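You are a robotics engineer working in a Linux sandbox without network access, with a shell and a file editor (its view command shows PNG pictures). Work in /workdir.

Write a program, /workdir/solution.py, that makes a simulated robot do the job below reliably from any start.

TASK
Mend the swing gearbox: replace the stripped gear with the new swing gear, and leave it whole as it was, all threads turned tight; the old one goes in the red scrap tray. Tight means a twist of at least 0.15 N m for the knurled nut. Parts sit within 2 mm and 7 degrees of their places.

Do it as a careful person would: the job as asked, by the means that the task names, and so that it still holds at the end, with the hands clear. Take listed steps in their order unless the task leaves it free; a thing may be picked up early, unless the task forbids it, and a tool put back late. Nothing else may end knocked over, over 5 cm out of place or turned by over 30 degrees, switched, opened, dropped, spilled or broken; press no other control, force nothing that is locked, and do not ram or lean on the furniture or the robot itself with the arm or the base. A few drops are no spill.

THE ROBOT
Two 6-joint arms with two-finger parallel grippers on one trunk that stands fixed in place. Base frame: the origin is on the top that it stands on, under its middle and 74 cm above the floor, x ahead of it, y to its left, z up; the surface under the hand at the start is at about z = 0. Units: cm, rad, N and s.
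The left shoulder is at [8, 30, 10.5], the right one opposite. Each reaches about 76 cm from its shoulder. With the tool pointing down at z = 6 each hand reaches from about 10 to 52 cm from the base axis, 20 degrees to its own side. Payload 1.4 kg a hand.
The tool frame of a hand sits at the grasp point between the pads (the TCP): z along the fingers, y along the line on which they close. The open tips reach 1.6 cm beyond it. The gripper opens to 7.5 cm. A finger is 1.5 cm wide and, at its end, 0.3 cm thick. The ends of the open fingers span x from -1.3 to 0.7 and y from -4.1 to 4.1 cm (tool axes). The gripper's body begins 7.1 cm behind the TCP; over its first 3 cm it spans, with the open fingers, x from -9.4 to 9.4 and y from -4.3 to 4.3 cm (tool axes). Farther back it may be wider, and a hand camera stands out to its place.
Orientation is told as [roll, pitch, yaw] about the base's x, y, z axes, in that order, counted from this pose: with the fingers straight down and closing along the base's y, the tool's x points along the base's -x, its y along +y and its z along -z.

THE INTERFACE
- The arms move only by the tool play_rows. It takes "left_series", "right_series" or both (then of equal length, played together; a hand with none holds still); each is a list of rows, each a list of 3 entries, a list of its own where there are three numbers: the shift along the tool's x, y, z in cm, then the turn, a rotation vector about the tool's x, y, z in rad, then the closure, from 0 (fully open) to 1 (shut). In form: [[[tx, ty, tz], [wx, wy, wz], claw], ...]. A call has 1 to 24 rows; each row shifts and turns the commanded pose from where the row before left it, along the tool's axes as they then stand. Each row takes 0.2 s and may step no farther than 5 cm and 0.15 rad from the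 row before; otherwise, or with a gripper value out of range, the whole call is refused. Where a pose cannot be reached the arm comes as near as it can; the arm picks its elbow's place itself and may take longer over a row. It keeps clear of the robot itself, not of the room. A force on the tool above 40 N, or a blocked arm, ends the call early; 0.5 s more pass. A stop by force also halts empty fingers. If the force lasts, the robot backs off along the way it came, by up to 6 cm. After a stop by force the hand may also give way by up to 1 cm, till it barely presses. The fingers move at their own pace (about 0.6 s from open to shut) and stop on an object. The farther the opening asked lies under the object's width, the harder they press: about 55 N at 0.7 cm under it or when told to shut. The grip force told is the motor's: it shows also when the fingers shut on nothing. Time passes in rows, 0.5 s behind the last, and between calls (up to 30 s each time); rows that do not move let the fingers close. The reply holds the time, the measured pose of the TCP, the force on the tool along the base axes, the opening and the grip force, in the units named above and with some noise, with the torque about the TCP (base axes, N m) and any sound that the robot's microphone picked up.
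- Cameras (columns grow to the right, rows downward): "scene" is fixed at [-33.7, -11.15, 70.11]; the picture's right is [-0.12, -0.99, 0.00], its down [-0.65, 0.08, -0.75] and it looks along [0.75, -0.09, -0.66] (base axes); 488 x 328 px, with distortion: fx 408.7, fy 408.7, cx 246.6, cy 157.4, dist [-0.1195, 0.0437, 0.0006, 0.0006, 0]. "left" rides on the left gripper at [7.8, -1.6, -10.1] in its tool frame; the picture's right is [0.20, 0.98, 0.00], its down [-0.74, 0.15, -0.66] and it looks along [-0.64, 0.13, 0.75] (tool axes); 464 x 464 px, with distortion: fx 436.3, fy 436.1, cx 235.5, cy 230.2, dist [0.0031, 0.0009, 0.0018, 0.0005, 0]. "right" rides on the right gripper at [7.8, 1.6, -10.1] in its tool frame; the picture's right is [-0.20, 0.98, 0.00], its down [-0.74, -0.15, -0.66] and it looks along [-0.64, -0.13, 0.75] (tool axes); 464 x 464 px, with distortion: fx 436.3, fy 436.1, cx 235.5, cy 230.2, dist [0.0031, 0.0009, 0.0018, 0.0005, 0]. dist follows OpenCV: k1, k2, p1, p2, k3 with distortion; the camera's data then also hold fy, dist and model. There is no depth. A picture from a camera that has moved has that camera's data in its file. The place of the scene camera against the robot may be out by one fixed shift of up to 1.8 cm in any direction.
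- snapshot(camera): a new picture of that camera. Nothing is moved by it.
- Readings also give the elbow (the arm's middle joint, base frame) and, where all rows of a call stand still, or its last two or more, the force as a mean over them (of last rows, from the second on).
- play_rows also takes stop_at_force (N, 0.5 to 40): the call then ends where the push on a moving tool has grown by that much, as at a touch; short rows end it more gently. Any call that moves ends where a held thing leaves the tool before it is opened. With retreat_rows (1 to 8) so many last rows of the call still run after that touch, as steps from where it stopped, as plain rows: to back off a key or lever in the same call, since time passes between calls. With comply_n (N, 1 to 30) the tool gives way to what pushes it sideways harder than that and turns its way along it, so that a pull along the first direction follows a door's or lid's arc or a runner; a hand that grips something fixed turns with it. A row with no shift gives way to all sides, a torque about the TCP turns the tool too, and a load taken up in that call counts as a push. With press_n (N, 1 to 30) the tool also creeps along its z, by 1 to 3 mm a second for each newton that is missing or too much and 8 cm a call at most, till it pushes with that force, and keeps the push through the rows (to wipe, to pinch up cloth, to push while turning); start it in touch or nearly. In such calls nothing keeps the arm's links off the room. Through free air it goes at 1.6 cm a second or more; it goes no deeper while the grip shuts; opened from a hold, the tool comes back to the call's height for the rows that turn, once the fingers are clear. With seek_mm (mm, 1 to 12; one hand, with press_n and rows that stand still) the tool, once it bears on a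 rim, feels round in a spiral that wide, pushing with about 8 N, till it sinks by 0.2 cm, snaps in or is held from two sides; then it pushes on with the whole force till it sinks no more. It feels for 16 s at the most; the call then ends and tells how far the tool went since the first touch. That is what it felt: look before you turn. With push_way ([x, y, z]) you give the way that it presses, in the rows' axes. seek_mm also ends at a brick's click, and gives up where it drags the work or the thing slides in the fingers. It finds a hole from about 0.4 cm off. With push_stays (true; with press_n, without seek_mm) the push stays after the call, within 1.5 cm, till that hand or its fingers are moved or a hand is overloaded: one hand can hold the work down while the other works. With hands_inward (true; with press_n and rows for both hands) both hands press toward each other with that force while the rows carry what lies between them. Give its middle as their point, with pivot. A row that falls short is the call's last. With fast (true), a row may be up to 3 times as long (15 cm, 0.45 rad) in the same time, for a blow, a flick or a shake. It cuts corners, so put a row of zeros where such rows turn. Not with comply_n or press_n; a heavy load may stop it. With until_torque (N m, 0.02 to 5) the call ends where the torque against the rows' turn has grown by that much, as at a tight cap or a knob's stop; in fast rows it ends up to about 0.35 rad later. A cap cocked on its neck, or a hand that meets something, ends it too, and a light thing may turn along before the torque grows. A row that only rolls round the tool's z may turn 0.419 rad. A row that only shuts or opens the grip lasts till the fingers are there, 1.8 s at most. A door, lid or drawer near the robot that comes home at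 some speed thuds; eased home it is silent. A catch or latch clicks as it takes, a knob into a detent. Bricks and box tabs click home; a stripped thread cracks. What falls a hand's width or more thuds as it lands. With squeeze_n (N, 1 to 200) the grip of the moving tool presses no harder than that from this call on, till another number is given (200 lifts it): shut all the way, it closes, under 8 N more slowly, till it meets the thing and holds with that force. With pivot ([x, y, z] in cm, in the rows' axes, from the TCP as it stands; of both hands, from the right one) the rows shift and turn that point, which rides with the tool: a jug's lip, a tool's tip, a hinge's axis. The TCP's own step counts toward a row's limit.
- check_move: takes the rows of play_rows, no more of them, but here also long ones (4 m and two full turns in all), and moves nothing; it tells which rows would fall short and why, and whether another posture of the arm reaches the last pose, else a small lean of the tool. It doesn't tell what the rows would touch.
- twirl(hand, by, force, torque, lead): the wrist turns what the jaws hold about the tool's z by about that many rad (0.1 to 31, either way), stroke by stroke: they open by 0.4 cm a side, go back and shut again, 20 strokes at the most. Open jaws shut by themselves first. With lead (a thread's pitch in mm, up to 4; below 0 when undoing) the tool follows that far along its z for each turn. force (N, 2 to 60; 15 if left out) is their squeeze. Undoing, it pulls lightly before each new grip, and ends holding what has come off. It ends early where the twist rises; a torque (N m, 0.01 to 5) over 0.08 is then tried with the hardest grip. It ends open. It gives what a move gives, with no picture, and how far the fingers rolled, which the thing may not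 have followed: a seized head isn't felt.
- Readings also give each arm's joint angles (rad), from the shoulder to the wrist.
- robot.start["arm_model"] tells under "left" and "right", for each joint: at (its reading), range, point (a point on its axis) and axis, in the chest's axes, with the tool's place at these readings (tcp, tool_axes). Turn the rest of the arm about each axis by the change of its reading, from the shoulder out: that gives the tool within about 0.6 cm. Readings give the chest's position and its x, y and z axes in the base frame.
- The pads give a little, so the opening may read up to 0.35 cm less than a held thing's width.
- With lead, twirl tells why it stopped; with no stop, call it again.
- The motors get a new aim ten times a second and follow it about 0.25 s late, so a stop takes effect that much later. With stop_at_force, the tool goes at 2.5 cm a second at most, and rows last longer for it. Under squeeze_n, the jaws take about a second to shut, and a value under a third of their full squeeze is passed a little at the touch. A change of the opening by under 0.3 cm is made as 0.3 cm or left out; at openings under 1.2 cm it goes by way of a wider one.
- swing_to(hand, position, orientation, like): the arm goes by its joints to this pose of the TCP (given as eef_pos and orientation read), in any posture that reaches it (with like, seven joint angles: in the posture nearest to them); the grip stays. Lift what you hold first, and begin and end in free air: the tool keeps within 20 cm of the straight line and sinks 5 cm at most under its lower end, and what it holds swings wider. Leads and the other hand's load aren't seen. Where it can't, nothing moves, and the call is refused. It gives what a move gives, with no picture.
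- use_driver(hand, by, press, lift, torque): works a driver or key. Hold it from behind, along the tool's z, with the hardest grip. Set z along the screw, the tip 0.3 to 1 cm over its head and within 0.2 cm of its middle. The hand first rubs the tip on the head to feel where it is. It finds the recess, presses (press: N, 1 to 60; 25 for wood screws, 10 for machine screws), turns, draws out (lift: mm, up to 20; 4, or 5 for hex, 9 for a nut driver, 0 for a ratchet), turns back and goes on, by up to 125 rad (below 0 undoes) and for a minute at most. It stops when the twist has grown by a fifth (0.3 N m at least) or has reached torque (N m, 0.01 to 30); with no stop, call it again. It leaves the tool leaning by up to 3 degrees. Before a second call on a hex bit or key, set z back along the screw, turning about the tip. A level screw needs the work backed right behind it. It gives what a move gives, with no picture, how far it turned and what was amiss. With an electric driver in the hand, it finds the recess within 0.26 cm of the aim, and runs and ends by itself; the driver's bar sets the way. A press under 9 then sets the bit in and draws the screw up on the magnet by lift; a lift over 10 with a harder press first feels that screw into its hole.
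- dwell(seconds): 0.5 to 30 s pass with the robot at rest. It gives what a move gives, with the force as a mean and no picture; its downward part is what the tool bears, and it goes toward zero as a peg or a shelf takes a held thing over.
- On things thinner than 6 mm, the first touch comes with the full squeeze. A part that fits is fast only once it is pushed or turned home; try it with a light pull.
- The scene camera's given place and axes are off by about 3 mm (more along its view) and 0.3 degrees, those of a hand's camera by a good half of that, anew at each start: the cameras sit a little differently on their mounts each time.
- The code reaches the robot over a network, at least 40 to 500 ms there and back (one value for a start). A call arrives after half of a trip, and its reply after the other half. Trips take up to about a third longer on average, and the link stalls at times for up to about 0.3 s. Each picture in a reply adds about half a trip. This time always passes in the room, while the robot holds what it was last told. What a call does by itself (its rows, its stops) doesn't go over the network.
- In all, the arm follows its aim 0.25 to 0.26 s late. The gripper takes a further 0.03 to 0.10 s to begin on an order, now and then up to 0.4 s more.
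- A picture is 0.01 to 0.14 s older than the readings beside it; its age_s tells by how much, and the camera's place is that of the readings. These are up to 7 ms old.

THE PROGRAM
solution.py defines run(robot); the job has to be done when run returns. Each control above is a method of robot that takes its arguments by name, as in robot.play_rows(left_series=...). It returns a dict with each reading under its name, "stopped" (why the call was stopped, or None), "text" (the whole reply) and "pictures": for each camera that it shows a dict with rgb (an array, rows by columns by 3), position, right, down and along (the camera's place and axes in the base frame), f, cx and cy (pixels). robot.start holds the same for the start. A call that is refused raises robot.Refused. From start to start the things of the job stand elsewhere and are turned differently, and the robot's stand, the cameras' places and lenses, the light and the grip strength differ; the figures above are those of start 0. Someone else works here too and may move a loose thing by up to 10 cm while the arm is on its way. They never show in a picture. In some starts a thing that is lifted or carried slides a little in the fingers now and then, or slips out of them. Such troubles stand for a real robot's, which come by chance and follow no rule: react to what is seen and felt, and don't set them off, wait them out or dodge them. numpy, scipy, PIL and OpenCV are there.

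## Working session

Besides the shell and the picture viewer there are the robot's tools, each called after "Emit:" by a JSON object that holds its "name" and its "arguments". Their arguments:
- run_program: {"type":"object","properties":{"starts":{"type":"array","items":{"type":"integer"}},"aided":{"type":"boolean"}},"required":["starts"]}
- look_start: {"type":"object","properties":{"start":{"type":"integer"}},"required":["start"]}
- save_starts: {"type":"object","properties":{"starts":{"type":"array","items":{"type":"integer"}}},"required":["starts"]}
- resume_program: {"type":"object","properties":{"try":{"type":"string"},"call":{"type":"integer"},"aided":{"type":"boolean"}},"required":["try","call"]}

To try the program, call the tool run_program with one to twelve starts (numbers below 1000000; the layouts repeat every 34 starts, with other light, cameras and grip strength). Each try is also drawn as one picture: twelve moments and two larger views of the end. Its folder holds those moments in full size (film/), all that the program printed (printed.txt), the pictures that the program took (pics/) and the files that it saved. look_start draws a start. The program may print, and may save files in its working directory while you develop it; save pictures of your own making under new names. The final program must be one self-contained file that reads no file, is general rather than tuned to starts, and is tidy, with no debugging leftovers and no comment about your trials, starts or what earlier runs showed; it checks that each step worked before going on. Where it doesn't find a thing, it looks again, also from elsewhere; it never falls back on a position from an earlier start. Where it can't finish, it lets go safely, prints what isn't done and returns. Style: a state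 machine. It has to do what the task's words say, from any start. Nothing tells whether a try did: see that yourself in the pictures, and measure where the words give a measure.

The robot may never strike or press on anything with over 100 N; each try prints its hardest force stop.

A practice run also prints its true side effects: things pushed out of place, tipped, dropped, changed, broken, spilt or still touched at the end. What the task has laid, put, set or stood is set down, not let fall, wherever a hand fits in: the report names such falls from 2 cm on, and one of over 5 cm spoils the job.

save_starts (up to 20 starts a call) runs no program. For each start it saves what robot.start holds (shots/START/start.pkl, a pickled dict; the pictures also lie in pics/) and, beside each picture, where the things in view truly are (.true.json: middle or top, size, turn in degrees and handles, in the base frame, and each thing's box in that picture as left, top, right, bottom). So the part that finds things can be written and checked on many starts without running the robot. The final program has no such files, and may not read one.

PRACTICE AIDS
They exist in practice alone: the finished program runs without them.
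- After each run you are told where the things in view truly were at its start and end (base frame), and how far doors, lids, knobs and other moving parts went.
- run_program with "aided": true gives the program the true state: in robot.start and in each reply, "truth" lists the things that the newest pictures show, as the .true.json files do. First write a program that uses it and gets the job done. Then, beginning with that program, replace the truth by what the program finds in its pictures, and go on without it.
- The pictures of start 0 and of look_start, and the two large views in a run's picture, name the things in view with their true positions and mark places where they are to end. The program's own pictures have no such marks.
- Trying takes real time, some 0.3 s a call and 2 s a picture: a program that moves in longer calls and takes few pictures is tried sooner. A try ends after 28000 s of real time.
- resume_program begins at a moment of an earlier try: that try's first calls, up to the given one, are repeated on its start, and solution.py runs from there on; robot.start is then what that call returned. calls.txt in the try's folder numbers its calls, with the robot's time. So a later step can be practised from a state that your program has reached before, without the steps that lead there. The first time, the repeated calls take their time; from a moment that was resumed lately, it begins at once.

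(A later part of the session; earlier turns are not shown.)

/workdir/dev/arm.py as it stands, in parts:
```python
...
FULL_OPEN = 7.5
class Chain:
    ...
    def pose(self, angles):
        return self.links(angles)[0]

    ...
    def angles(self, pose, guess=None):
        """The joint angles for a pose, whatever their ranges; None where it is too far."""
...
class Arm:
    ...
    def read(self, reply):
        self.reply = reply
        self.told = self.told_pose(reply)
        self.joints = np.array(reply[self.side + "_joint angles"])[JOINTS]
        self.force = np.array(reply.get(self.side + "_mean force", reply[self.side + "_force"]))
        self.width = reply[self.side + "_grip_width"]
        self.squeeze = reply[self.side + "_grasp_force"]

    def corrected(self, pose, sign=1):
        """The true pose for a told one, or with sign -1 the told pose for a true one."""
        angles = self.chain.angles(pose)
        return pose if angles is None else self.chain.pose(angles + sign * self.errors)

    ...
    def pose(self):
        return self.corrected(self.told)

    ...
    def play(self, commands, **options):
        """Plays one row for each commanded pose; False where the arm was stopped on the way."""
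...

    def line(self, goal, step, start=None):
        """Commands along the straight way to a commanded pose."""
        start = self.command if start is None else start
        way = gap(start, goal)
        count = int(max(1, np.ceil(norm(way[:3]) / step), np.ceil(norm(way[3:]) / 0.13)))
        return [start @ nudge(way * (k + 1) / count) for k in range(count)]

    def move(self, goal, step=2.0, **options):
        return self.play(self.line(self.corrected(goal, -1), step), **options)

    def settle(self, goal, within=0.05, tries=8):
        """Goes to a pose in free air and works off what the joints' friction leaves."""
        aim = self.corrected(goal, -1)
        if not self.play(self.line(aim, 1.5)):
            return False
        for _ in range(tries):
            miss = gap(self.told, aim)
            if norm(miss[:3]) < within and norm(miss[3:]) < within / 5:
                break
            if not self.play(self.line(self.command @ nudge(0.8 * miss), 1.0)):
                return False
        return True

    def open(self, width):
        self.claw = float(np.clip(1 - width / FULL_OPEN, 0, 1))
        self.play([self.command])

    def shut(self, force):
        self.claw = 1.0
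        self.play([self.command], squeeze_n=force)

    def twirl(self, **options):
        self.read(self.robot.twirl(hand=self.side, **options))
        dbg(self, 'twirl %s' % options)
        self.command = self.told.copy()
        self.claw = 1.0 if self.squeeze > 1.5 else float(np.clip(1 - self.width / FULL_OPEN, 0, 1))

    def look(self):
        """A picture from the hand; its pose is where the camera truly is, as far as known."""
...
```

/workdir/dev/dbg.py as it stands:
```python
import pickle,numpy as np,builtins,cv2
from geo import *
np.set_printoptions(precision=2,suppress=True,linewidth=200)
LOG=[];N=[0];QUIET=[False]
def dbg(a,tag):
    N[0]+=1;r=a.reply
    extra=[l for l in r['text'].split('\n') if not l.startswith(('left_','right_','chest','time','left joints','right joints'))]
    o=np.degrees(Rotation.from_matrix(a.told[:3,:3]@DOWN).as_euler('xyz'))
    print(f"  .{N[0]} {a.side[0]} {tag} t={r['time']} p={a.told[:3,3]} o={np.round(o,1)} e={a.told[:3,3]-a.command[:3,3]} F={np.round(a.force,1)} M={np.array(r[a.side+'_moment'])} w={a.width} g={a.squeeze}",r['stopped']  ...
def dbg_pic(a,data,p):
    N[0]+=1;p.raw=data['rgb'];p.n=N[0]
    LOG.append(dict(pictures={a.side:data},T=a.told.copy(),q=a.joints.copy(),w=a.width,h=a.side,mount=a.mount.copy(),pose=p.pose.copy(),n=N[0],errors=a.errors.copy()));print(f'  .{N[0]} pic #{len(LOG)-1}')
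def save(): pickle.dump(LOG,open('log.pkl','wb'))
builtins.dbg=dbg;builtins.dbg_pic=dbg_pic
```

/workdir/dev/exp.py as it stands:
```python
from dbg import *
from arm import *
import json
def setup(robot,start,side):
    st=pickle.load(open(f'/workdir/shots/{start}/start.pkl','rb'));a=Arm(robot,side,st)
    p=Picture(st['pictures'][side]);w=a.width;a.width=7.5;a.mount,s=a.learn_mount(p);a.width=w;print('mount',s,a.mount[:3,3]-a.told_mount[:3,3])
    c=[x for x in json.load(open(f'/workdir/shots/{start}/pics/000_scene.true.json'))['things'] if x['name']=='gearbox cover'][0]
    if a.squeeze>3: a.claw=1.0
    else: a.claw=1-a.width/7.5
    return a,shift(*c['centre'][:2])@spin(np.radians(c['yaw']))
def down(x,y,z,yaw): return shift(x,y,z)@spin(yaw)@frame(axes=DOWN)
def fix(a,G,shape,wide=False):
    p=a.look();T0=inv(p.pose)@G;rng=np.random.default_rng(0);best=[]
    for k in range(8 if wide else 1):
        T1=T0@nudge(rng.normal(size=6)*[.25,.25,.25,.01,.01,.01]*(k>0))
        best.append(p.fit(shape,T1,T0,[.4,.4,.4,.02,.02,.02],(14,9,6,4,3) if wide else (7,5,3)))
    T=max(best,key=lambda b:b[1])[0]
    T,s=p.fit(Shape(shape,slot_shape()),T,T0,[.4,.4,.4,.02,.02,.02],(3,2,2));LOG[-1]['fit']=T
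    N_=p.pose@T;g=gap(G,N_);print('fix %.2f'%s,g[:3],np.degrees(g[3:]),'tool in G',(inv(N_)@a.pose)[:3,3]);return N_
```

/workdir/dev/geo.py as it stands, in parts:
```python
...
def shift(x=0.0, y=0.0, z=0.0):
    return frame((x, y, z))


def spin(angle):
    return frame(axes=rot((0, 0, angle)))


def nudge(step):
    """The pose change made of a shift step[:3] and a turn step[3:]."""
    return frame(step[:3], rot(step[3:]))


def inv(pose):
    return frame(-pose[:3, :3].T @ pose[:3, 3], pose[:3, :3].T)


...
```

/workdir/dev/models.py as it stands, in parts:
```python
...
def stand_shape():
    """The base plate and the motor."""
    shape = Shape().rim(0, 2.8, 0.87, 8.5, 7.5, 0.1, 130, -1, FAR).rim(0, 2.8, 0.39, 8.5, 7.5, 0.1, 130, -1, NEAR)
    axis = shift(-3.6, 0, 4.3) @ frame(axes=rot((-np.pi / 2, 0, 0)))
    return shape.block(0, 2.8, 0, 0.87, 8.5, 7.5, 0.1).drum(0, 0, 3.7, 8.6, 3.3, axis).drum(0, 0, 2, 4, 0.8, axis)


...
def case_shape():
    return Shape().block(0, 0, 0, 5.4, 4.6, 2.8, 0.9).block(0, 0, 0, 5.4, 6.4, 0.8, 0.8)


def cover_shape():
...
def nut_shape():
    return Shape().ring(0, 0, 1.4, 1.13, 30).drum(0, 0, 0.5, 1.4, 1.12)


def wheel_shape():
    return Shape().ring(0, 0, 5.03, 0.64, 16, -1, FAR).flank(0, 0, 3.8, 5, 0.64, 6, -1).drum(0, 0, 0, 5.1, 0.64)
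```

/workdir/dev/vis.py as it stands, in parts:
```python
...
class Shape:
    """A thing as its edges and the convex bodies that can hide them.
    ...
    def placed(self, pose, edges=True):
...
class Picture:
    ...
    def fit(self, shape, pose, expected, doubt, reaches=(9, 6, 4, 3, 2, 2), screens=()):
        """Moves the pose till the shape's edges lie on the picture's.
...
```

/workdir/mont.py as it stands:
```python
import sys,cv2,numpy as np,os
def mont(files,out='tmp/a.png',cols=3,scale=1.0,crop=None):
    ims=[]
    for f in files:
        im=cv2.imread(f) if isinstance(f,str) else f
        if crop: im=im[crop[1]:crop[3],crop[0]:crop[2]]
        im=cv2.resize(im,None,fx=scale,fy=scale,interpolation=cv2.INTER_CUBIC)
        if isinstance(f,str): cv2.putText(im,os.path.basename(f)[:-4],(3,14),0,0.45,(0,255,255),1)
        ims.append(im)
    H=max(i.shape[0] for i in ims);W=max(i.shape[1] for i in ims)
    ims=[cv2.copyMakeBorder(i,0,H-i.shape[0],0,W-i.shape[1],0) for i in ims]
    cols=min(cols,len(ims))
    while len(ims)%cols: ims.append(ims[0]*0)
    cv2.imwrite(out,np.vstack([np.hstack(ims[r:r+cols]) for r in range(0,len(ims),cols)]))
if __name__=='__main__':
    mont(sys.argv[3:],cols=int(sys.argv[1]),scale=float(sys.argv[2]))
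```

Emit:
{"name": "run_program", "arguments": {"starts": [0], "aided": true}}

```text
start 0: the program ran to its end; ended at 436 s after 32 calls; force stops 0; side effects: none; picture: runs/007_start0/film.png
truly, at the start (base frame, cm): swing gear case middle [31.4, -14.9, 3.8], turned -57.0 degrees; new swing gear middle [17.6, 5.2, 1.5], turned -41.0 degrees; worm wheel middle [28.3, -15.3, 5.6], turned -57.0 degrees; gearbox cover middle [29.1, -16.5, 6.5], turned -57.0 degrees; knurled nut middle [26.0, -11.8, 7.0], turned -57.0 degrees; knurled nut middle [32.1, -21.2, 7.0], turned -57.0 degrees; scrap top [52.8, -29.3, 0.4], turned -10.0 degrees; red scrap tray middle [52.8, -29.3, 1.2], turned -10.0 degrees; gearbox leaflet middle [54.9, 7.1, 13.3], turned -39.0 degrees; blue spares tray middle [17.6, 5.2, 0.6], turned -41.0 degrees
truly, at the end (base frame, cm): swing gear case middle [31.4, -15.0, 3.8], turned -57.0 degrees; new swing gear middle [17.6, 5.2, 1.5], turned -41.0 degrees; worm wheel middle [28.3, -15.3, 5.6], turned -57.0 degrees; gearbox cover middle [29.0, -16.5, 6.5], turned -57.0 degrees; knurled nut middle [26.0, -11.8, 7.0], turned -57.0 degrees; knurled nut middle [32.1, -21.2, 7.1], turned 162.0 degrees; scrap top [52.8, -29.3, 0.4], turned -10.0 degrees; red scrap tray middle [52.8, -29.3, 1.2], turned -10.0 degrees; gearbox leaflet middle [54.9, 7.1, 13.3], turned -39.0 degrees; blue spares tray middle [17.6, 5.2, 0.6], turned -41.0 degrees
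left_force: [0.1, 0.1, -0.2]
left_mean force: [-0.12, -0.19, 0.09]
left_moment: [0.02, -0.01, 0.0]
left_grip_width: 7.5
left_grasp_force: 0.1
left_joint angles: [-0.002, 0.445, 0.0, 1.321, 1.395, 1.571, 0.002]
left_elbow: [19.41, 30.01, 34.31]
right_eef_pos: [31.95, -21.35, 7.98]
right_orientation: [0.046, -0.005, 2.522]
right_force: [-0.2, -0.7, -0.1]
right_mean force: [-0.74, -0.78, 0.61]
right_moment: [-0.06, 0.02, -0.03]
right_grip_width: 7.5
right_grasp_force: 0.0
right_joint angles: [0.475, -0.026, 0.0, 2.033, 1.178, 1.587, -2.046]
right_elbow: [7.12, -29.4, 36.9]
chest position: [-0.0, -0.02, 10.5]
chest axes: [[1.0, 0.0, 0.0], [0.0, 1.0, 0.0], [0.0, 0.0, 1.0]]
fingers rolled: -1.623
strokes: 5
  .20 pic #4
fix 0.73 [ 0.    0.05 -0.17] [-0.25  0.2   0.12] tool in G [ 5.49 -0.3   8.16]
  .21 r twirl {'by': -6.28, 'lead': -1.0, 'force': 30} t=155.8 p=[ 32.3  -21.4    7.83] o=[  1.9  -0.2 136.4] e=[ 0.35 -0.05 -0.15] F=[-0.2  0.1  0. ] M=[-0.03 -0.02  0.  ] w=7.48 g=0.0  fingers rolled: -2.077 strokes: 3

  .22 pic #5
fix 0.80 [0.13 0.01 0.01] [ 0.09 -0.14 -0.23] tool in G [ 5.61 -0.01  8.  ]
  .23 r twirl {'by': -6.28, 'lead': -1.0, 'force': 30} t=231.4 p=[ 31.81 -22.41   7.78] o=[  4.4   1.5 144.1] e=[-0.49 -1.01 -0.05] F=[ 0.  -2.2  1.3] M=[-0.04 -0.05 -0.01] w=7.44 g=0.1  fingers rolled: -0.052 strokes: 3

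  .24 pic #6
fix 0.79 [-0.2   0.04  0.03] [0.15 0.28 0.1 ] tool in G [ 6.34 -1.    7.93]
  .25 r twirl {'by': -6.28, 'lead': -1.0, 'force': 30} t=294.2 p=[ 34.35 -21.79   8.31] o=[-4.3  1.6 75.5] e=[2.54 0.62 0.53] F=[ 4.  -1.4  2.4] M=[0.05 0.06 0.  ] w=7.41 g=0.1  fingers rolled: -1.449 strokes: 2

  .26 pic #7
fix 0.58 [-0.04 -0.06 -0.23] [-0.17 -0.89 -0.09] tool in G [7.39 1.49 8.64]
  .27 r twirl {'by': -6.28, 'lead': -1.0, 'force': 30} t=362.3 p=[ 32.32 -21.63   7.68] o=[  1.7   0.1 136.8] e=[-2.03  0.16 -0.63] F=[-0.4 -0.4 -0.3] M=[ 0.03 -0.01 -0.03] w=7.48 g=0.0  fingers rolled: -2.723 strokes: 3

  .28 pic #8
fix 0.71 [0.26 0.01 0.16] [ 0.2   0.27 -0.19] tool in G [ 5.83 -0.06  7.85]
  .29 r twirl {'by': -6.28, 'lead': -1.0, 'force': 30} t=433.8 p=[ 32.27 -21.43   7.98] o=[  0.2   0.2 128.4] e=[-0.05  0.2   0.3 ] F=[0.5 0.3 0.1] M=[ 0.01  0.05 -0.01] w=7.5 g=0.0  fingers rolled: -2.077 strokes: 3

  .30 pic #9
fix 0.68 [0.05 0.02 0.02] [ 0.2   0.34 -0.21] tool in G [5.54 0.04 8.16]
  .31 r play 2  t=435.4 p=[ 32.12 -21.39  10.3 ] o=[  0.5   0.1 128.6] e=[-0.15  0.04 -0.18] F=[-1.2 -1.2 -2.9] M=[0.   0.   0.06] w=7.5 g=0.0 
  .32 pic #10
```

```bash
cd /workdir; grep -v '^left_' runs/007_start0/printed.txt | cut -c1-420;  python3 mont.py 4 0.9 $(ls runs/007_start0/pics/*right.png | tail -n +3 | head -12)
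```

```text
mount 0.8599279634697096 [ 0.01 -0.08  0.22]
  .1 r play 9  t=2.5 p=[ 27.64 -17.76  13.96] o=[ 0.1  0.2 32.9] e=[ 0.22 -0.17 -0.04] F=[-2.1 -0.6 -1.6] M=[-0.02  0.    0.03] w=7.5 g=0.1 
  .2 pic #0
fix 0.92 [ 0.34 -0.39 -0.04] [-1.33  0.07  0.39] tool in G [-0.1  -1.84 13.96]
  .3 r play 1  t=4.4 p=[ 27.55 -17.73  14.04] o=[ 0.  -0.1 33.1] e=[ 0.13 -0.14  0.04] F=[0.8 0.1 0.3] M=[ 0.01 -0.02  0.05] w=3.42 g=0.0 
  .4 r play 4  t=5.9 p=[ 32.19 -21.61  11.05] o=[ 0.1  1.3 33.3] e=[-0.07 -0.07  0.1 ] F=[-3.4 -1.  -1. ] M=[0.   0.01 0.02] w=3.42 g=0.0 
  .5 pic #1
fix 0.93 [-0.09  0.01  0.06] [-0.16  0.15 -0.05] tool in G [ 5.68 -0.13 11.06]
  .6 r play 2  t=7.4 p=[ 32.2  -21.46   8.77] o=[ 0.1  1.  33.5] e=[0.01 0.04 0.28] F=[-1.5 -1.   0. ] M=[0.01 0.03 0.01] w=3.42 g=0.1 
  .7 r play 1  t=8.4 p=[ 32.19 -21.57   8.44] o=[ 0.4  1.9 33.3] e=[ 0.01 -0.04  0.18] F=[-4.4 -0.9 -2.3] M=[-0.01 -0.02 -0.08] w=3.42 g=0.1 
  .8 r play 1  t=9.4 p=[ 32.27 -21.46   8.38] o=[ 0.1  1.7 33.3] e=[0.09 0.01 0.08] F=[1.  0.7 1.2] M=[-0.02 -0.03  0.01] w=3.42 g=0.0 
  .9 r play 1  t=10.3 p=[ 32.3  -21.55   8.41] o=[ 0.1  1.6 33.2] e=[ 0.18 -0.05  0.03] F=[1.3 0.1 0.6] M=[ 0.02  0.02 -0.01] w=3.42 g=0.0 
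  .10 r play 1  t=11.2 p=[ 32.2  -21.47   8.4 ] o=[ 0.5  1.5 33.3] e=[ 0.17 -0.01 -0.05] F=[0.3 0.4 0.5] M=[-0.01  0.04  0.01] w=3.42 g=0.0 
  .11 r play 1  t=12.1 p=[ 32.16 -21.51   8.44] o=[ 0.3  1.3 33.3] e=[ 0.14 -0.03 -0.08] F=[-0.4 -0.1 -0.3] M=[0.01 0.02 0.05] w=3.42 g=0.0 
  .12 r play 1  t=13.0 p=[ 32.13 -21.47   8.5 ] o=[ 0.3  1.2 33.4] e=[ 0.08  0.   -0.05] F=[ 0.9  0.3 -0.2] M=[-0.03  0.03  0.01] w=3.42 g=0.0 
  .13 r play 1  t=13.9 p=[ 32.09 -21.52   8.55] o=[ 0.   1.5 33.4] e=[-0.01 -0.02  0.01] F=[-1.4 -0.7  0.2] M=[ 0.03  0.03 -0.03] w=3.42 g=0.0 
  .14 r play 1  t=14.9 p=[ 32.14 -21.53   8.51] o=[ 0.   1.5 33.3] e=[-0.04 -0.05  0.02] F=[-0.6 -0.9  0.5] M=[ 0.    0.04 -0.01] w=3.42 g=0.0 
  .15 pic #2
fix 0.92 [-0.11  0.07 -0.01] [ 0.14 -0.    0.16] tool in G [ 5.71 -0.13  8.53]
  .16 r play 1  t=16.1 p=[ 32.19 -21.43   8.51] o=[ 0.4  1.3 33.3] e=[ 0.   -0.06  0.03] F=[0.6 0.5 0.4] M=[-0.01 -0.03 -0.03] w=3.42 g=0.0 
  .17 r play 1  t=17.1 p=[ 32.19 -21.35   8.52] o=[ 0.4  1.3 33.6] e=[ 0.01 -0.03  0.07] F=[-0.1  0.7  0.4] M=[-0.02 -0.03 -0.02] w=3.42 g=0.2 
  .18 pic #3
fix 0.92 [-0.07  0.01  0.03] [0.04 0.08 0.14] tool in G [ 5.65 -0.01  8.52]
  .19 r twirl {'by': -6.28, 'lead': -1.0, 'force': 30} t=88.7 p=[ 31.95 -21.35   7.98] o=[  2.6  -0.3 144.5] e=[-0.23 -0.03 -0.47] F=[-0.7 -0.8  0.6] M=[-0.06  0.02 -0.03] w=7.5 g=0.0  fingers rolled: -1.623 strokes: 5
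time: 88.7
right_eef_pos: [31.95, -21.35, 7.98]
right_orientation: [0.046, -0.005, 2.522]
right_force: [-0.2, -0.7, -0.1]
right_mean force: [-0.74, -0.78, 0.61]
right_moment: [-0.06, 0.02, -0.03]
right_grip_width: 7.5
right_grasp_force: 0.0
right_joint angles: [0.475, -0.026, 0.0, 2.033, 1.178, 1.587, -2.046]
right_elbow: [7.12, -29.4, 36.9]
chest position: [-0.0, -0.02, 10.5]
chest axes: [[1.0, 0.0, 0.0], [0.0, 1.0, 0.0], [0.0, 0.0, 1.0]]
fingers rolled: -1.623
strokes: 5
  .20 pic #4
fix 0.73 [ 0.    0.05 -0.17] [-0.25  0.2   0.12] tool in G [ 5.49 -0.3   8.16]
  .21 r twirl {'by': -6.28, 'lead': -1.0, 'force': 30} t=155.8 p=[ 32.3  -21.4    7.83] o=[  1.9  -0.2 136.4] e=[ 0.35 -0.05 -0.15] F=[-0.2  0.1  0. ] M=[-0.03 -0.02  0.  ] w=7.48 g=0.0  fingers rolled: -2.077 strokes: 3

  .22 pic #5
fix 0.80 [0.13 0.01 0.01] [ 0.09 -0.14 -0.23] tool in G [ 5.61 -0.01  8.  ]
  .23 r twirl {'by': -6.28, 'lead': -1.0, 'force': 30} t=231.4 p=[ 31.81 -22.41   7.78] o=[  4.4   1.5 144.1] e=[-0.49 -1.01 -0.05] F=[ 0.  -2.2  1.3] M=[-0.04 -0.05 -0.01] w=7.44 g=0.1  fingers rolled: -0.052 strokes: 3

  .24 pic #6
fix 0.79 [-0.2   0.04  0.03] [0.15 0.28 0.1 ] tool in G [ 6.34 -1.    7.93]
  .25 r twirl {'by': -6.28, 'lead': -1.0, 'force': 30} t=294.2 p=[ 34.35 -21.79   8.31] o=[-4.3  1.6 75.5] e=[2.54 0.62 0.53] F=[ 4.  -1.4  2.4] M=[0.05 0.06 0.  ] w=7.41 g=0.1  fingers rolled: -1.449 strokes: 2

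  .26 pic #7
fix 0.58 [-0.04 -0.06 -0.23] [-0.17 -0.89 -0.09] tool in G [7.39 1.49 8.64]
  .27 r twirl {'by': -6.28, 'lead': -1.0, 'force': 30} t=362.3 p=[ 32.32 -21.63   7.68] o=[  1.7   0.1 136.8] e=[-2.03  0.16 -0.63] F=[-0.4 -0.4 -0.3] M=[ 0.03 -0.01 -0.03] w=7.48 g=0.0  fingers rolled: -2.723 strokes: 3

  .28 pic #8
fix 0.71 [0.26 0.01 0.16] [ 0.2   0.27 -0.19] tool in G [ 5.83 -0.06  7.85]
  .29 r twirl {'by': -6.28, 'lead': -1.0, 'force': 30} t=433.8 p=[ 32.27 -21.43   7.98] o=[  0.2   0.2 128.4] e=[-0.05  0.2   0.3 ] F=[0.5 0.3 0.1] M=[ 0.01  0.05 -0.01] w=7.5 g=0.0  fingers rolled: -2.077 strokes: 3

  .30 pic #9
fix 0.68 [0.05 0.02 0.02] [ 0.2   0.34 -0.21] tool in G [5.54 0.04 8.16]
  .31 r play 2  t=435.4 p=[ 32.12 -21.39  10.3 ] o=[  0.5   0.1 128.6] e=[-0.15  0.04 -0.18] F=[-1.2 -1.2 -2.9] M=[0.   0.   0.06] w=7.5 g=0.0 
  .32 pic #10
```

View /workdir/tmp/a.png

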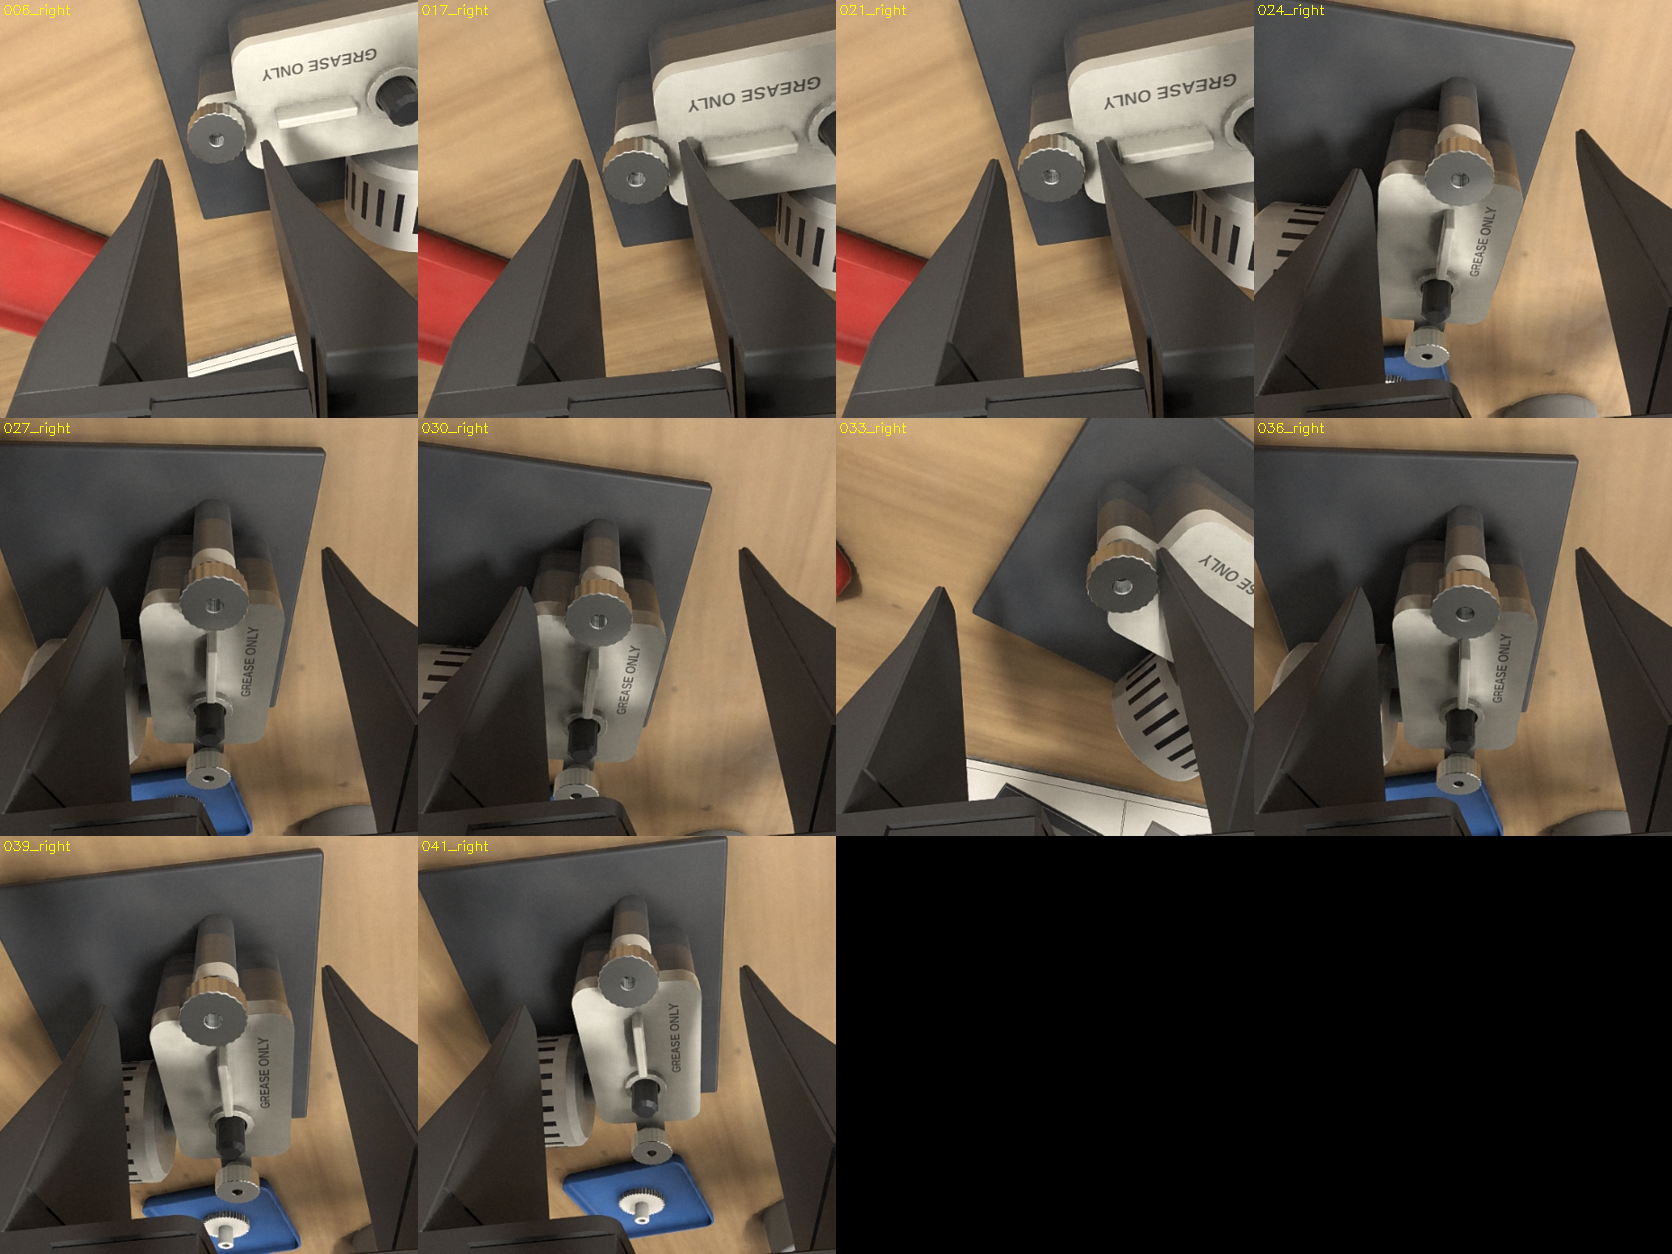

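```bash
cd /workdir
python3 - <<'E'
s=open('/workdir/dev/arm.py').read()
s=s.replace('''    def twirl(self, **options):
        self.read(self.robot.twirl(hand=self.side, **options))
        dbg(self, 'twirl %s' % options)
        self.command = self.told.copy()
        self.claw = 1.0 if self.squeeze > 1.5 else float(np.clip(1 - self.width / FULL_OPEN, 0, 1))
''','''    def roll(self, angle, rise=0.0, **options):
        """Turns the hand about the upright through the TCP, anticlockwise seen from above."""
        count = int(np.ceil(abs(angle) / 0.14))
        start = self.corrected(self.command)
        poses = [shift(z=rise * k / count) @ start @ spin(-angle * k / count) for k in range(1, count + 1)]
        return self.play([self.corrected(pose, -1) for pose in poses], **options)
''')
open('/workdir/dev/arm.py','w').write(s)
s=open('/workdir/dev/exp.py').read()
s=s.replace("LOG[-1]['fit']=T\n","LOG[-1]['fit']=T;a.pic=p;a.T=T\n")
s+='''
def nut_z(a,x,z):
    E=a.T@shift(x,0,z);scr=[b@inv(a.T) for b in Shape(stand_shape(),case_shape()).bodies]
    T,s=a.pic.fit(nut_shape(),E,E,[.02,.02,.3,.005,.005,.001],(6,4,3,2));p=(inv(a.T)@T)[:3,3];print('NUT',p,'%.2f'%s);return p[2]
'''
open('/workdir/dev/exp.py','w').write(s)
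E
cat > solution.py <<'E'
import sys;sys.path.insert(0,'/workdir/dev')
from exp import *
def run(robot):
  try:
    a,G=setup(robot,0,'right')
    sh=Shape(stand_shape(),case_shape(),cover_shape().placed(shift(z=5.4)),nut_shape().placed(shift(5.6,0,6.3),False),nut_shape().placed(shift(-5.6,0,6.3),False),wheel_shape().placed(shift(-1.4,0,3)))
    a.move(G@down(0,-2,14,np.pi/2));G=fix(a,G,sh,True)
    a.open(3.2)
    y0=np.pi/2-1.1
    a.move(G@down(5.6,0,11,y0));G=fix(a,G,sh)
    z=6.3
    for k in range(14):
        a.settle(G@down(5.6,0,z+2.15,y0),0.1,2);G=fix(a,G,sh);z=nut_z(a,5.6,z)
        a.settle(G@down(5.6,0,z+2.15,y0),0.1,2)
        a.shut(40 if k==0 else 20)
        a.roll(2.0,0.04)
        G=fix(a,G,sh)
        a.open(3.2)
        a.roll(-2.0)
    a.move(shift(z=2.5)@a.pose);a.look()
  finally: save()
E
```

```text
(no output)
```

Emit:
{"name": "run_program", "arguments": {"starts": [0], "aided": true}}

```text
start 0: the program ran to its end; ended at 232 s after 162 calls; force stops 0; side effects: none; picture: runs/008_start0/film.png
truly, at the start (base frame, cm): swing gear case middle [31.4, -14.9, 3.8], turned -57.0 degrees; new swing gear middle [17.6, 5.2, 1.5], turned -41.0 degrees; worm wheel middle [28.3, -15.3, 5.6], turned -57.0 degrees; gearbox cover middle [29.1, -16.5, 6.5], turned -57.0 degrees; knurled nut middle [26.0, -11.8, 7.0], turned -57.0 degrees; knurled nut middle [32.1, -21.2, 7.0], turned -57.0 degrees; scrap top [52.8, -29.3, 0.4], turned -10.0 degrees; red scrap tray middle [52.8, -29.3, 1.2], turned -10.0 degrees; gearbox leaflet middle [54.9, 7.1, 13.3], turned -39.0 degrees; blue spares tray middle [17.6, 5.2, 0.6], turned -41.0 degrees
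truly, at the end (base frame, cm): swing gear case middle [31.4, -14.9, 3.8], turned -57.0 degrees; new swing gear middle [17.6, 5.2, 1.5], turned -41.0 degrees; worm wheel middle [28.3, -15.3, 5.6], turned -57.0 degrees; gearbox cover middle [29.1, -16.5, 6.5], turned -57.0 degrees; knurled nut middle [26.0, -11.8, 7.0], turned -57.0 degrees; knurled nut middle [32.1, -21.2, 7.3], turned 14.0 degrees; red scrap tray middle [52.8, -29.3, 1.2], turned -10.0 degrees; gearbox leaflet middle [54.9, 7.1, 13.3], turned -39.0 degrees; blue spares tray middle [17.6, 5.2, 0.6], turned -41.0 degrees
   8.63] o=[ -1.1   1.2 -30. ] e=[ 0.07 -0.09 -0.42] F=[-0.1 -0.2  0.1] M=[-0.06  0.07 -0.03] w=2.17 g=15.9 
  .145 r play 15  t=208.9 p=[ 32.25 -21.26   8.64] o=[ 1.5  0.8 84.3] e=[ 0.12 -0.05 -0.45] F=[ 0.  -0.3  0.6] M=[-0.1  -0.04 -0.03] w=2.15 g=16.6 
  .146 pic #27
fix 0.98 [ 0.11  0.12 -0.04] [ 0.43 -0.1   0.26] tool in G [5.54 0.04 8.71]
  .147 r play 1  t=210.3 p=[ 32.15 -21.32   8.49] o=[ 1.7  0.8 84.5] e=[ 0.02 -0.11 -0.6 ] F=[ 0.6 -0.1  0.2] M=[-0.02  0.    0.01] w=3.24 g=0.1 
  .148 r play 15  t=214.1 p=[ 32.16 -21.15   8.49] o=[ -1.7   1.5 -29.6] e=[ 0.03  0.06 -0.6 ] F=[-0.8  0.7 -0.6] M=[ 0.02 -0.03  0.03] w=3.24 g=0.0 
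  .149 r play 1  t=215.0 p=[ 32.25 -21.2    8.09] o=[ -1.    0.9 -29.4] e=[ 0.    0.13 -0.54] F=[3.2 1.1 0.2] M=[ 0.01  0.03 -0.01] w=3.24 g=0.1 
  .150 r play 1  t=215.9 p=[ 32.21 -21.31   8.28] o=[ -1.1   1.1 -29.5] e=[-0.03  0.12 -0.78] F=[1.  0.3 0.3] M=[ 0.01  0.   -0.03] w=3.24 g=0.1 
  .151 r play 1  t=216.8 p=[ 32.2  -21.32   8.49] o=[ -1.2   1.2 -29.5] e=[-0.07  0.13 -0.85] F=[-0.1  0.6 -0.7] M=[ 0.01  0.02 -0.01] w=3.24 g=0.0 
  .152 pic #28
fix 0.97 [-0.04 -0.12  0.02] [-0.44  0.06 -0.31] tool in G [5.6  0.05 8.55]
NUT [ 5.6  -0.    6.57] 0.82
  .153 r play 1  t=218.2 p=[ 32.19 -21.23   8.26] o=[ -1.1   1.  -29.4] e=[ 0.03  0.12 -0.41] F=[0.7 0.1 0.2] M=[0.01 0.   0.01] w=3.24 g=0.1 
  .154 r play 1  t=219.1 p=[ 32.11 -21.41   8.37] o=[ -1.5   1.3 -29.9] e=[-0.03  0.03 -0.62] F=[3.4 1.2 0.3] M=[-0.05  0.04  0.06] w=3.24 g=0.1 
  .155 r play 1  t=220.0 p=[ 32.07 -21.41   8.52] o=[ -1.7   1.4 -29.9] e=[-0.11 -0.02 -0.71] F=[0.  0.8 0.7] M=[-0.04 -0.02  0.05] w=3.24 g=0.0 
  .156 r play 1 {'squeeze_n': 20} t=221.7 p=[ 32.17 -21.26   8.56] o=[ -1.3   1.3 -29.8] e=[-0.01  0.13 -0.67] F=[ 0.7  0.2 -0.2] M=[ 0.07 -0.06  0.02] w=2.17 g=16.4 
  .157 r play 15  t=225.7 p=[ 32.25 -21.31   8.64] o=[ 1.6  0.5 84.4] e=[ 0.07  0.08 -0.63] F=[3.6 2.  2.2] M=[-0.03  0.1  -0.04] w=2.15 g=16.7 
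  .158 pic #29
fix 0.98 [0.11 0.08 0.  ] [ 0.47 -0.2   0.32] tool in G [5.53 0.05 8.68]
  .159 r play 1  t=227.2 p=[ 32.16 -21.39   8.66] o=[ 1.8  0.7 84.4] e=[-0.02  0.   -0.61] F=[-0.8 -0.6 -0.7] M=[ 0.02  0.   -0.02] w=3.24 g=0.0 
  .160 r play 15  t=230.9 p=[ 32.22 -21.38   8.64] o=[ -1.4   1.4 -29.5] e=[ 0.04  0.01 -0.63] F=[-2.2 -0.1 -1.7] M=[-0.01 -0.01  0.08] w=3.24 g=0.1 
  .161 r play 1  t=231.8 p=[ 32.25 -21.47  10.46] o=[ -1.7   1.6 -29.4] e=[ 0.03 -0.09 -0.68] F=[-1.4 -0.6 -0.8] M=[ 0.04 -0.02  0.04] w=3.24 g=0.0 
  .162 pic #30
```

```bash
cd /workdir; f=runs/008_start0/printed.txt; head -42 $f | grep -v pic | cut -c1-200; grep NUT $f | tr '\n' ' ';  python3 mont.py 4 0.9 $(ls runs/008_start0/pics/*right.png | tail -n +4 | sed -n '1p;2p;9p;10p;17p;18p;27p;28p')
```

```text
mount 0.8599279634697096 [ 0.01 -0.08  0.22]
  .1 r play 9  t=2.5 p=[ 27.52 -17.72  13.96] o=[ 0.1  0.4 33.1] e=[ 0.1  -0.13 -0.04] F=[-1.  -0.8 -1.2] M=[0.   0.03 0.1 ] w=7.5 g=0.1 
fix 0.96 [ 0.25 -0.41 -0.05] [-1.38  0.04  0.54] tool in G [-0.12 -1.92 13.97]
  .3 r play 1  t=4.7 p=[ 27.55 -17.73  13.98] o=[ 0.1  0.2 33.1] e=[ 0.13 -0.14 -0.02] F=[0.5 0.4 0.1] M=[0.01 0.   0.  ] w=3.23 g=0.1 
  .4 r play 9  t=7.2 p=[ 32.24 -21.43  11.06] o=[ -1.    0.3 -29.2] e=[0.02 0.03 0.12] F=[0.3 0.4 0.4] M=[-0.01  0.01  0.04] w=3.23 g=0.0 
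fix 0.95 [-0.21  0.02 -0.01] [-0.28  0.29 -0.19] tool in G [ 5.73 -0.02 11.16]
  .6 r play 2  t=8.7 p=[ 32.04 -21.44   8.53] o=[ -1.3   0.8 -29.5] e=[-0.07 -0.11  0.18] F=[-3.9  0.3 -2.5] M=[-0.02 -0.03  0.02] w=3.23 g=0.1 
  .7 r play 1  t=9.6 p=[ 32.15 -21.27   8.35] o=[ -1.4   0.9 -29.5] e=[-0.02 -0.02  0.14] F=[ 0.  -0.1  0.4] M=[ 0.   -0.01  0.03] w=3.23 g=0.0 
fix 0.97 [-0.14  0.1   0.04] [-0.01  0.13  0.22] tool in G [ 5.68 -0.05  8.42]
NUT [ 5.6  -0.    6.28] 0.74
  .9 r play 1  t=10.9 p=[ 32.12 -21.26   8.38] o=[ -1.4   0.9 -29.6] e=[-0.03 -0.09  0.02] F=[-0.9 -0.5  0.4] M=[0.   0.01 0.06] w=3.23 g=0.1 
  .10 r play 1 {'squeeze_n': 40} t=12.3 p=[ 32.16 -21.21   8.37] o=[ -1.2   1.  -29.4] e=[ 0.01 -0.04  0.01] F=[-0.5 -0.8  0.1] M=[ 0.16 -0.13  0.06] w=2.16 g=36.7 
  .11 r play 15  t=16.1 p=[ 32.24 -21.3    8.38] o=[ 1.3  0.9 84.6] e=[ 0.09 -0.13 -0.02] F=[2.7 0.9 1.7] M=[ 0.01  0.17 -0.02] w=2.15 g=35.8 
fix 0.98 [ 0.22  0.05 -0.02] [ 0.49 -0.12  0.01] tool in G [5.56 0.02 8.46]
  .13 r play 1  t=17.6 p=[ 32.12 -21.23   8.34] o=[ 1.5  1.  84.9] e=[-0.03 -0.06 -0.06] F=[1.  0.1 0. ] M=[-0.02  0.02  0.02] w=3.24 g=0.0 
  .14 r play 15  t=21.5 p=[ 32.15 -21.07   8.27] o=[ -1.4   1.2 -29.2] e=[ 0.    0.1  -0.13] F=[-2.9  0.4 -1. ] M=[-0.05 -0.04  0.04] w=3.24 g=0.0 
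  .15 r play 1  t=22.4 p=[ 32.25 -21.29   8.22] o=[ -0.9   1.  -29.2] e=[ 0.01  0.06 -0.13] F=[1.  1.  1.2] M=[-0.01  0.02 -0.01] w=3.24 g=0.1 
  .16 r play 1  t=23.5 p=[ 32.21 -21.28   8.29] o=[ -0.9   0.7 -29.4] e=[-0.03  0.11 -0.16] F=[-1.6 -1.3 -1.7] M=[ 0.    0.   -0.01] w=3.24 g=0.0 
fix 0.97 [-0.13 -0.02  0.01] [-0.38 -0.02 -0.09] tool in G [ 5.66 -0.01  8.36]
NUT [ 5.6  -0.    6.28] 0.81
  .18 r play 1  t=24.8 p=[ 32.18 -21.25   8.33] o=[ -0.9   0.8 -29.4] e=[-0.01 -0.03 -0.03] F=[-0.2  0.2  0.5] M=[-0.03  0.02  0.  ] w=3.24 g=0.1 
  .19 r play 1 {'squeeze_n': 20} t=26.7 p=[ 32.17 -21.23   8.34] o=[ -1.1   1.1 -29.4] e=[-0.02 -0.01 -0.02] F=[-0.6  0.  -0.3] M=[-0.08  0.01  0.06] w=2.15 g=16.4 
  .20 r play 15  t=30.4 p=[ 32.23 -21.28   8.37] o=[ 1.3  1.  84.8] e=[ 0.04 -0.06 -0.03] F=[-1.5 -2.5  0.1] M=[ 0.02 -0.11 -0.01] w=2.15 g=16.3 
fix 0.98 [ 0.13 -0.01  0.  ] [ 0.26 -0.03  0.21] tool in G [5.54 0.03 8.43]
  .22 r play 1  t=31.9 p=[ 32.23 -21.26   8.37] o=[ 1.3  0.9 84.7] e=[ 0.04 -0.04 -0.03] F=[ 1.1 -0.2  0.3] M=[ 0.02 -0.01  0.01] w=3.24 g=0.0 
  .23 r play 15  t=35.7 p=[ 32.25 -21.14   8.22] o=[ -1.3   1.1 -29.1] e=[ 0.06  0.08 -0.18] F=[2.2 0.4 1. ] M=[-0.03  0.01  0.05] w=3.24 g=0.0 
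  .24 r play 1  t=36.6 p=[ 32.24 -21.22   8.19] o=[ -1.4   1.1 -29.1] e=[ 0.01  0.13 -0.18] F=[ 3.8 -0.5  1.2] M=[-0.04  0.    0.  ] w=3.24 g=0.1 
  .25 r play 1  t=37.5 p=[ 32.21 -21.37   8.36] o=[ -0.9   0.7 -29.4] e=[-0.02  0.08 -0.15] F=[ 4.1  1.4 -0.2] M=[0.02 0.04 0.04] w=3.24 g=0.1 
fix 0.97 [-0.07 -0.06 -0.05] [-0.43  0.12 -0.32] tool in G [ 5.65 -0.    8.48]
NUT [ 5.6  -0.    6.31] 0.80
  .27 r play 1  t=38.9 p=[ 32.14 -21.29   8.28] o=[ -1.5   1.  -29.4] e=[-0.04  0.03 -0.06] F=[-2.5 -1.4 -1.6] M=[ 0.04 -0.01  0.04] w=3.24 g=0.1 
  .28 r play 1 {'squeeze_n': 20} t=40.6 p=[ 32.24 -21.37   8.24] o=[ -1.3   0.9 -29.6] e=[ 0.06 -0.05 -0.1 ] F=[0.3 0.  0.3] M=[-0.02  0.03 -0.08] w=2.17 g=17.0 
  .29 r play 15  t=44.3 p=[ 32.24 -21.25   8.3 ] o=[ 1.6  0.5 84.6] e=[ 0.06  0.07 -0.08] F=[3.3 1.1 1.2] M=[-0.03 -0.16 -0.09] w=2.17 g=16.3 
fix 0.98 [0.05 0.08 0.07] [ 0.55 -0.04  0.31] tool in G [5.53 0.05 8.35]
NUT [ 5.6  -0.    6.28] 0.74 NUT [ 5.6  -0.    6.28] 0.81 NUT [ 5.6  -0.    6.31] 0.80 NUT [ 5.6  -0.    6.33] 0.80 NUT [ 5.6  -0.    6.35] 0.79 NUT [ 5.6  -0.    6.38] 0.76 NUT [ 5.6  -0.    6.41] 0.75 NUT [ 5.6  -0.    6.43] 0.76 NUT [ 5.6  -0.    6.45] 0.82 NUT [ 5.6  -0.    6.48] 0.81 NUT [ 5.6  -0.    6.51] 0.78 NUT [ 5.6  -0.    6.53] 0.76 NUT [ 5.6  -0.    6.56] 0.80 NUT [ 5.6  -0.    6.57] 0.82 
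```

View /workdir/tmp/a.png

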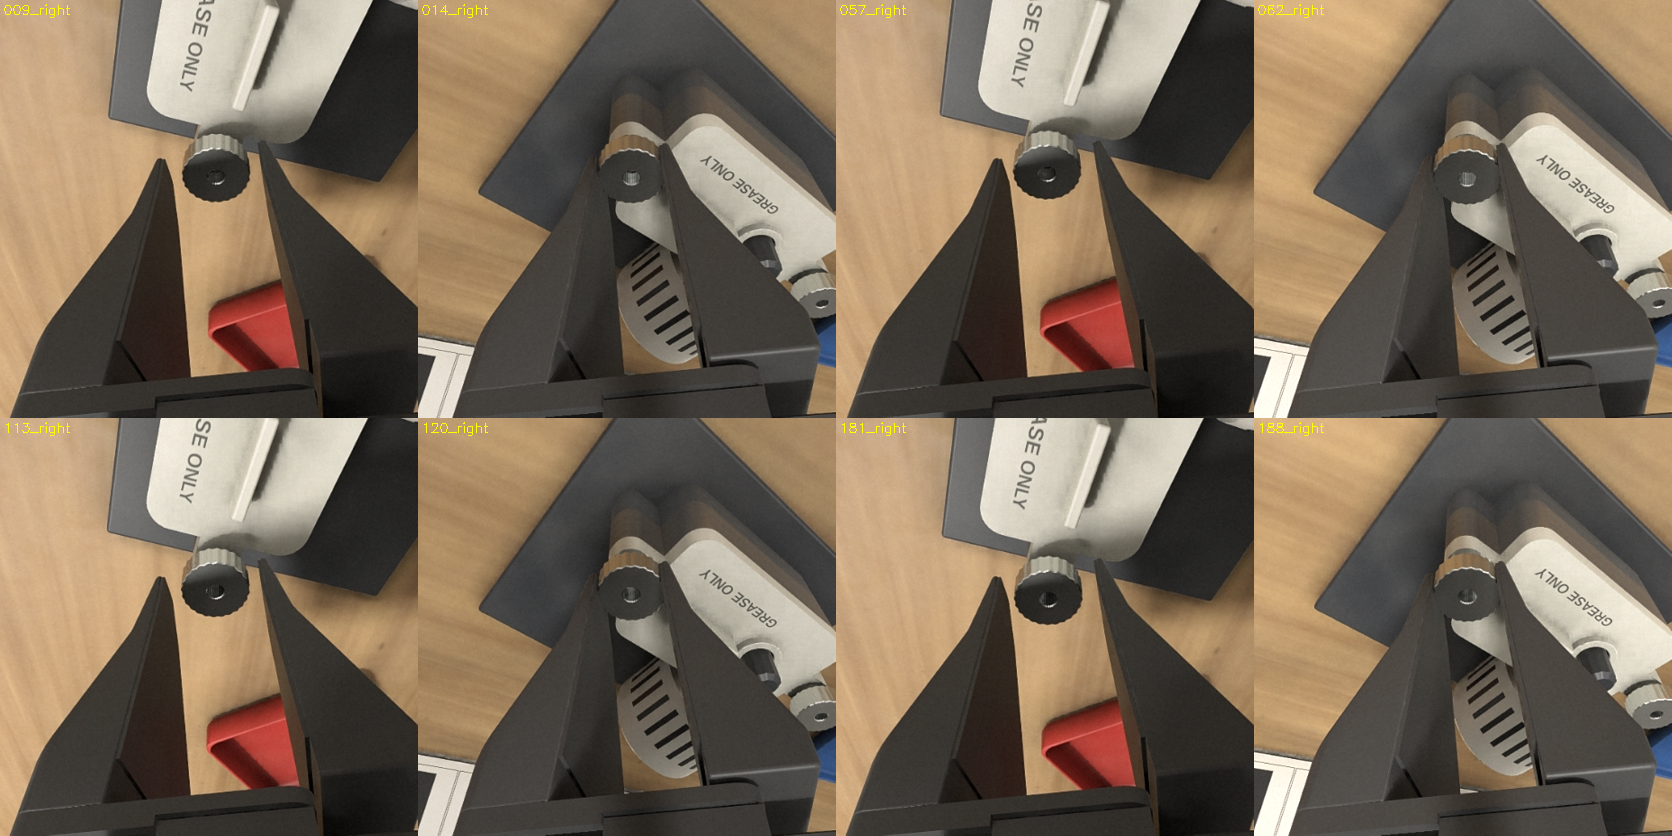

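```bash
cd /workdir
python3 - <<'E'
s=open('/workdir/dev/arm.py').read()
s=s.replace('''        if not self.play(self.line(aim, 1.5)):
            return False
''','''        if not self.play(self.line(aim, 1.5)):
            return False
        self.sync()
''')
s=s.replace('''            if not self.play(self.line(self.command @ nudge(0.8 * miss), 1.0)):
                return False
''','''            if not self.play(self.line(self.command @ nudge(0.8 * miss), 1.0)):
                return False
            self.sync()
''')
s=s.replace('''    def line(self, goal''','''    def sync(self):
        """In free air no joint rests farther from its command than its friction allows."""
        now, asked = self.chain.angles(self.told, self.joints), self.chain.angles(self.command, self.joints)
        if now is not None and asked is not None:
            self.command = self.chain.pose(now + np.clip(asked - now, -0.007, 0.007))

    def line(self, goal''')
open('/workdir/dev/arm.py','w').write(s)
E
cat > solution.py <<'E'
import sys;sys.path.insert(0,'/workdir/dev')
from exp import *
def run(robot):
  try:
    a,G=setup(robot,0,'right')
    sh=Shape(stand_shape(),case_shape(),cover_shape().placed(shift(z=5.4)),nut_shape().placed(shift(5.6,0,6.3),False),nut_shape().placed(shift(-5.6,0,6.3),False),wheel_shape().placed(shift(-1.4,0,3)))
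    G=fix(a,G,sh,True)
    y0=np.pi/2-1.5
    z=6.6
    for k in range(8):
        a.settle(G@down(5.6,0,z+2.15,y0),0.1,2);G=fix(a,G,sh);z=nut_z(a,5.6,z)
        a.settle(G@down(5.6,0,z+2.15,y0),0.1,2)
        a.shut(20)
        a.roll(3.0,0.04)
        z0=a.told[2,3];c=a.command.copy()
        a.play([shift(z=0.25)@c,shift(z=0.5)@c]);G=fix(a,G,sh);nut_z(a,5.6,z+a.told[2,3]-z0)
        print('RISE',a.told[2,3]-z0)
        if a.told[2,3]-z0>0.33: break
        a.play([c])
        a.open(3.2)
        a.roll(-3.0)
    a.move(shift(z=2.5)@a.pose);a.look()
  finally: save()
E
```

```text
(no output)
```

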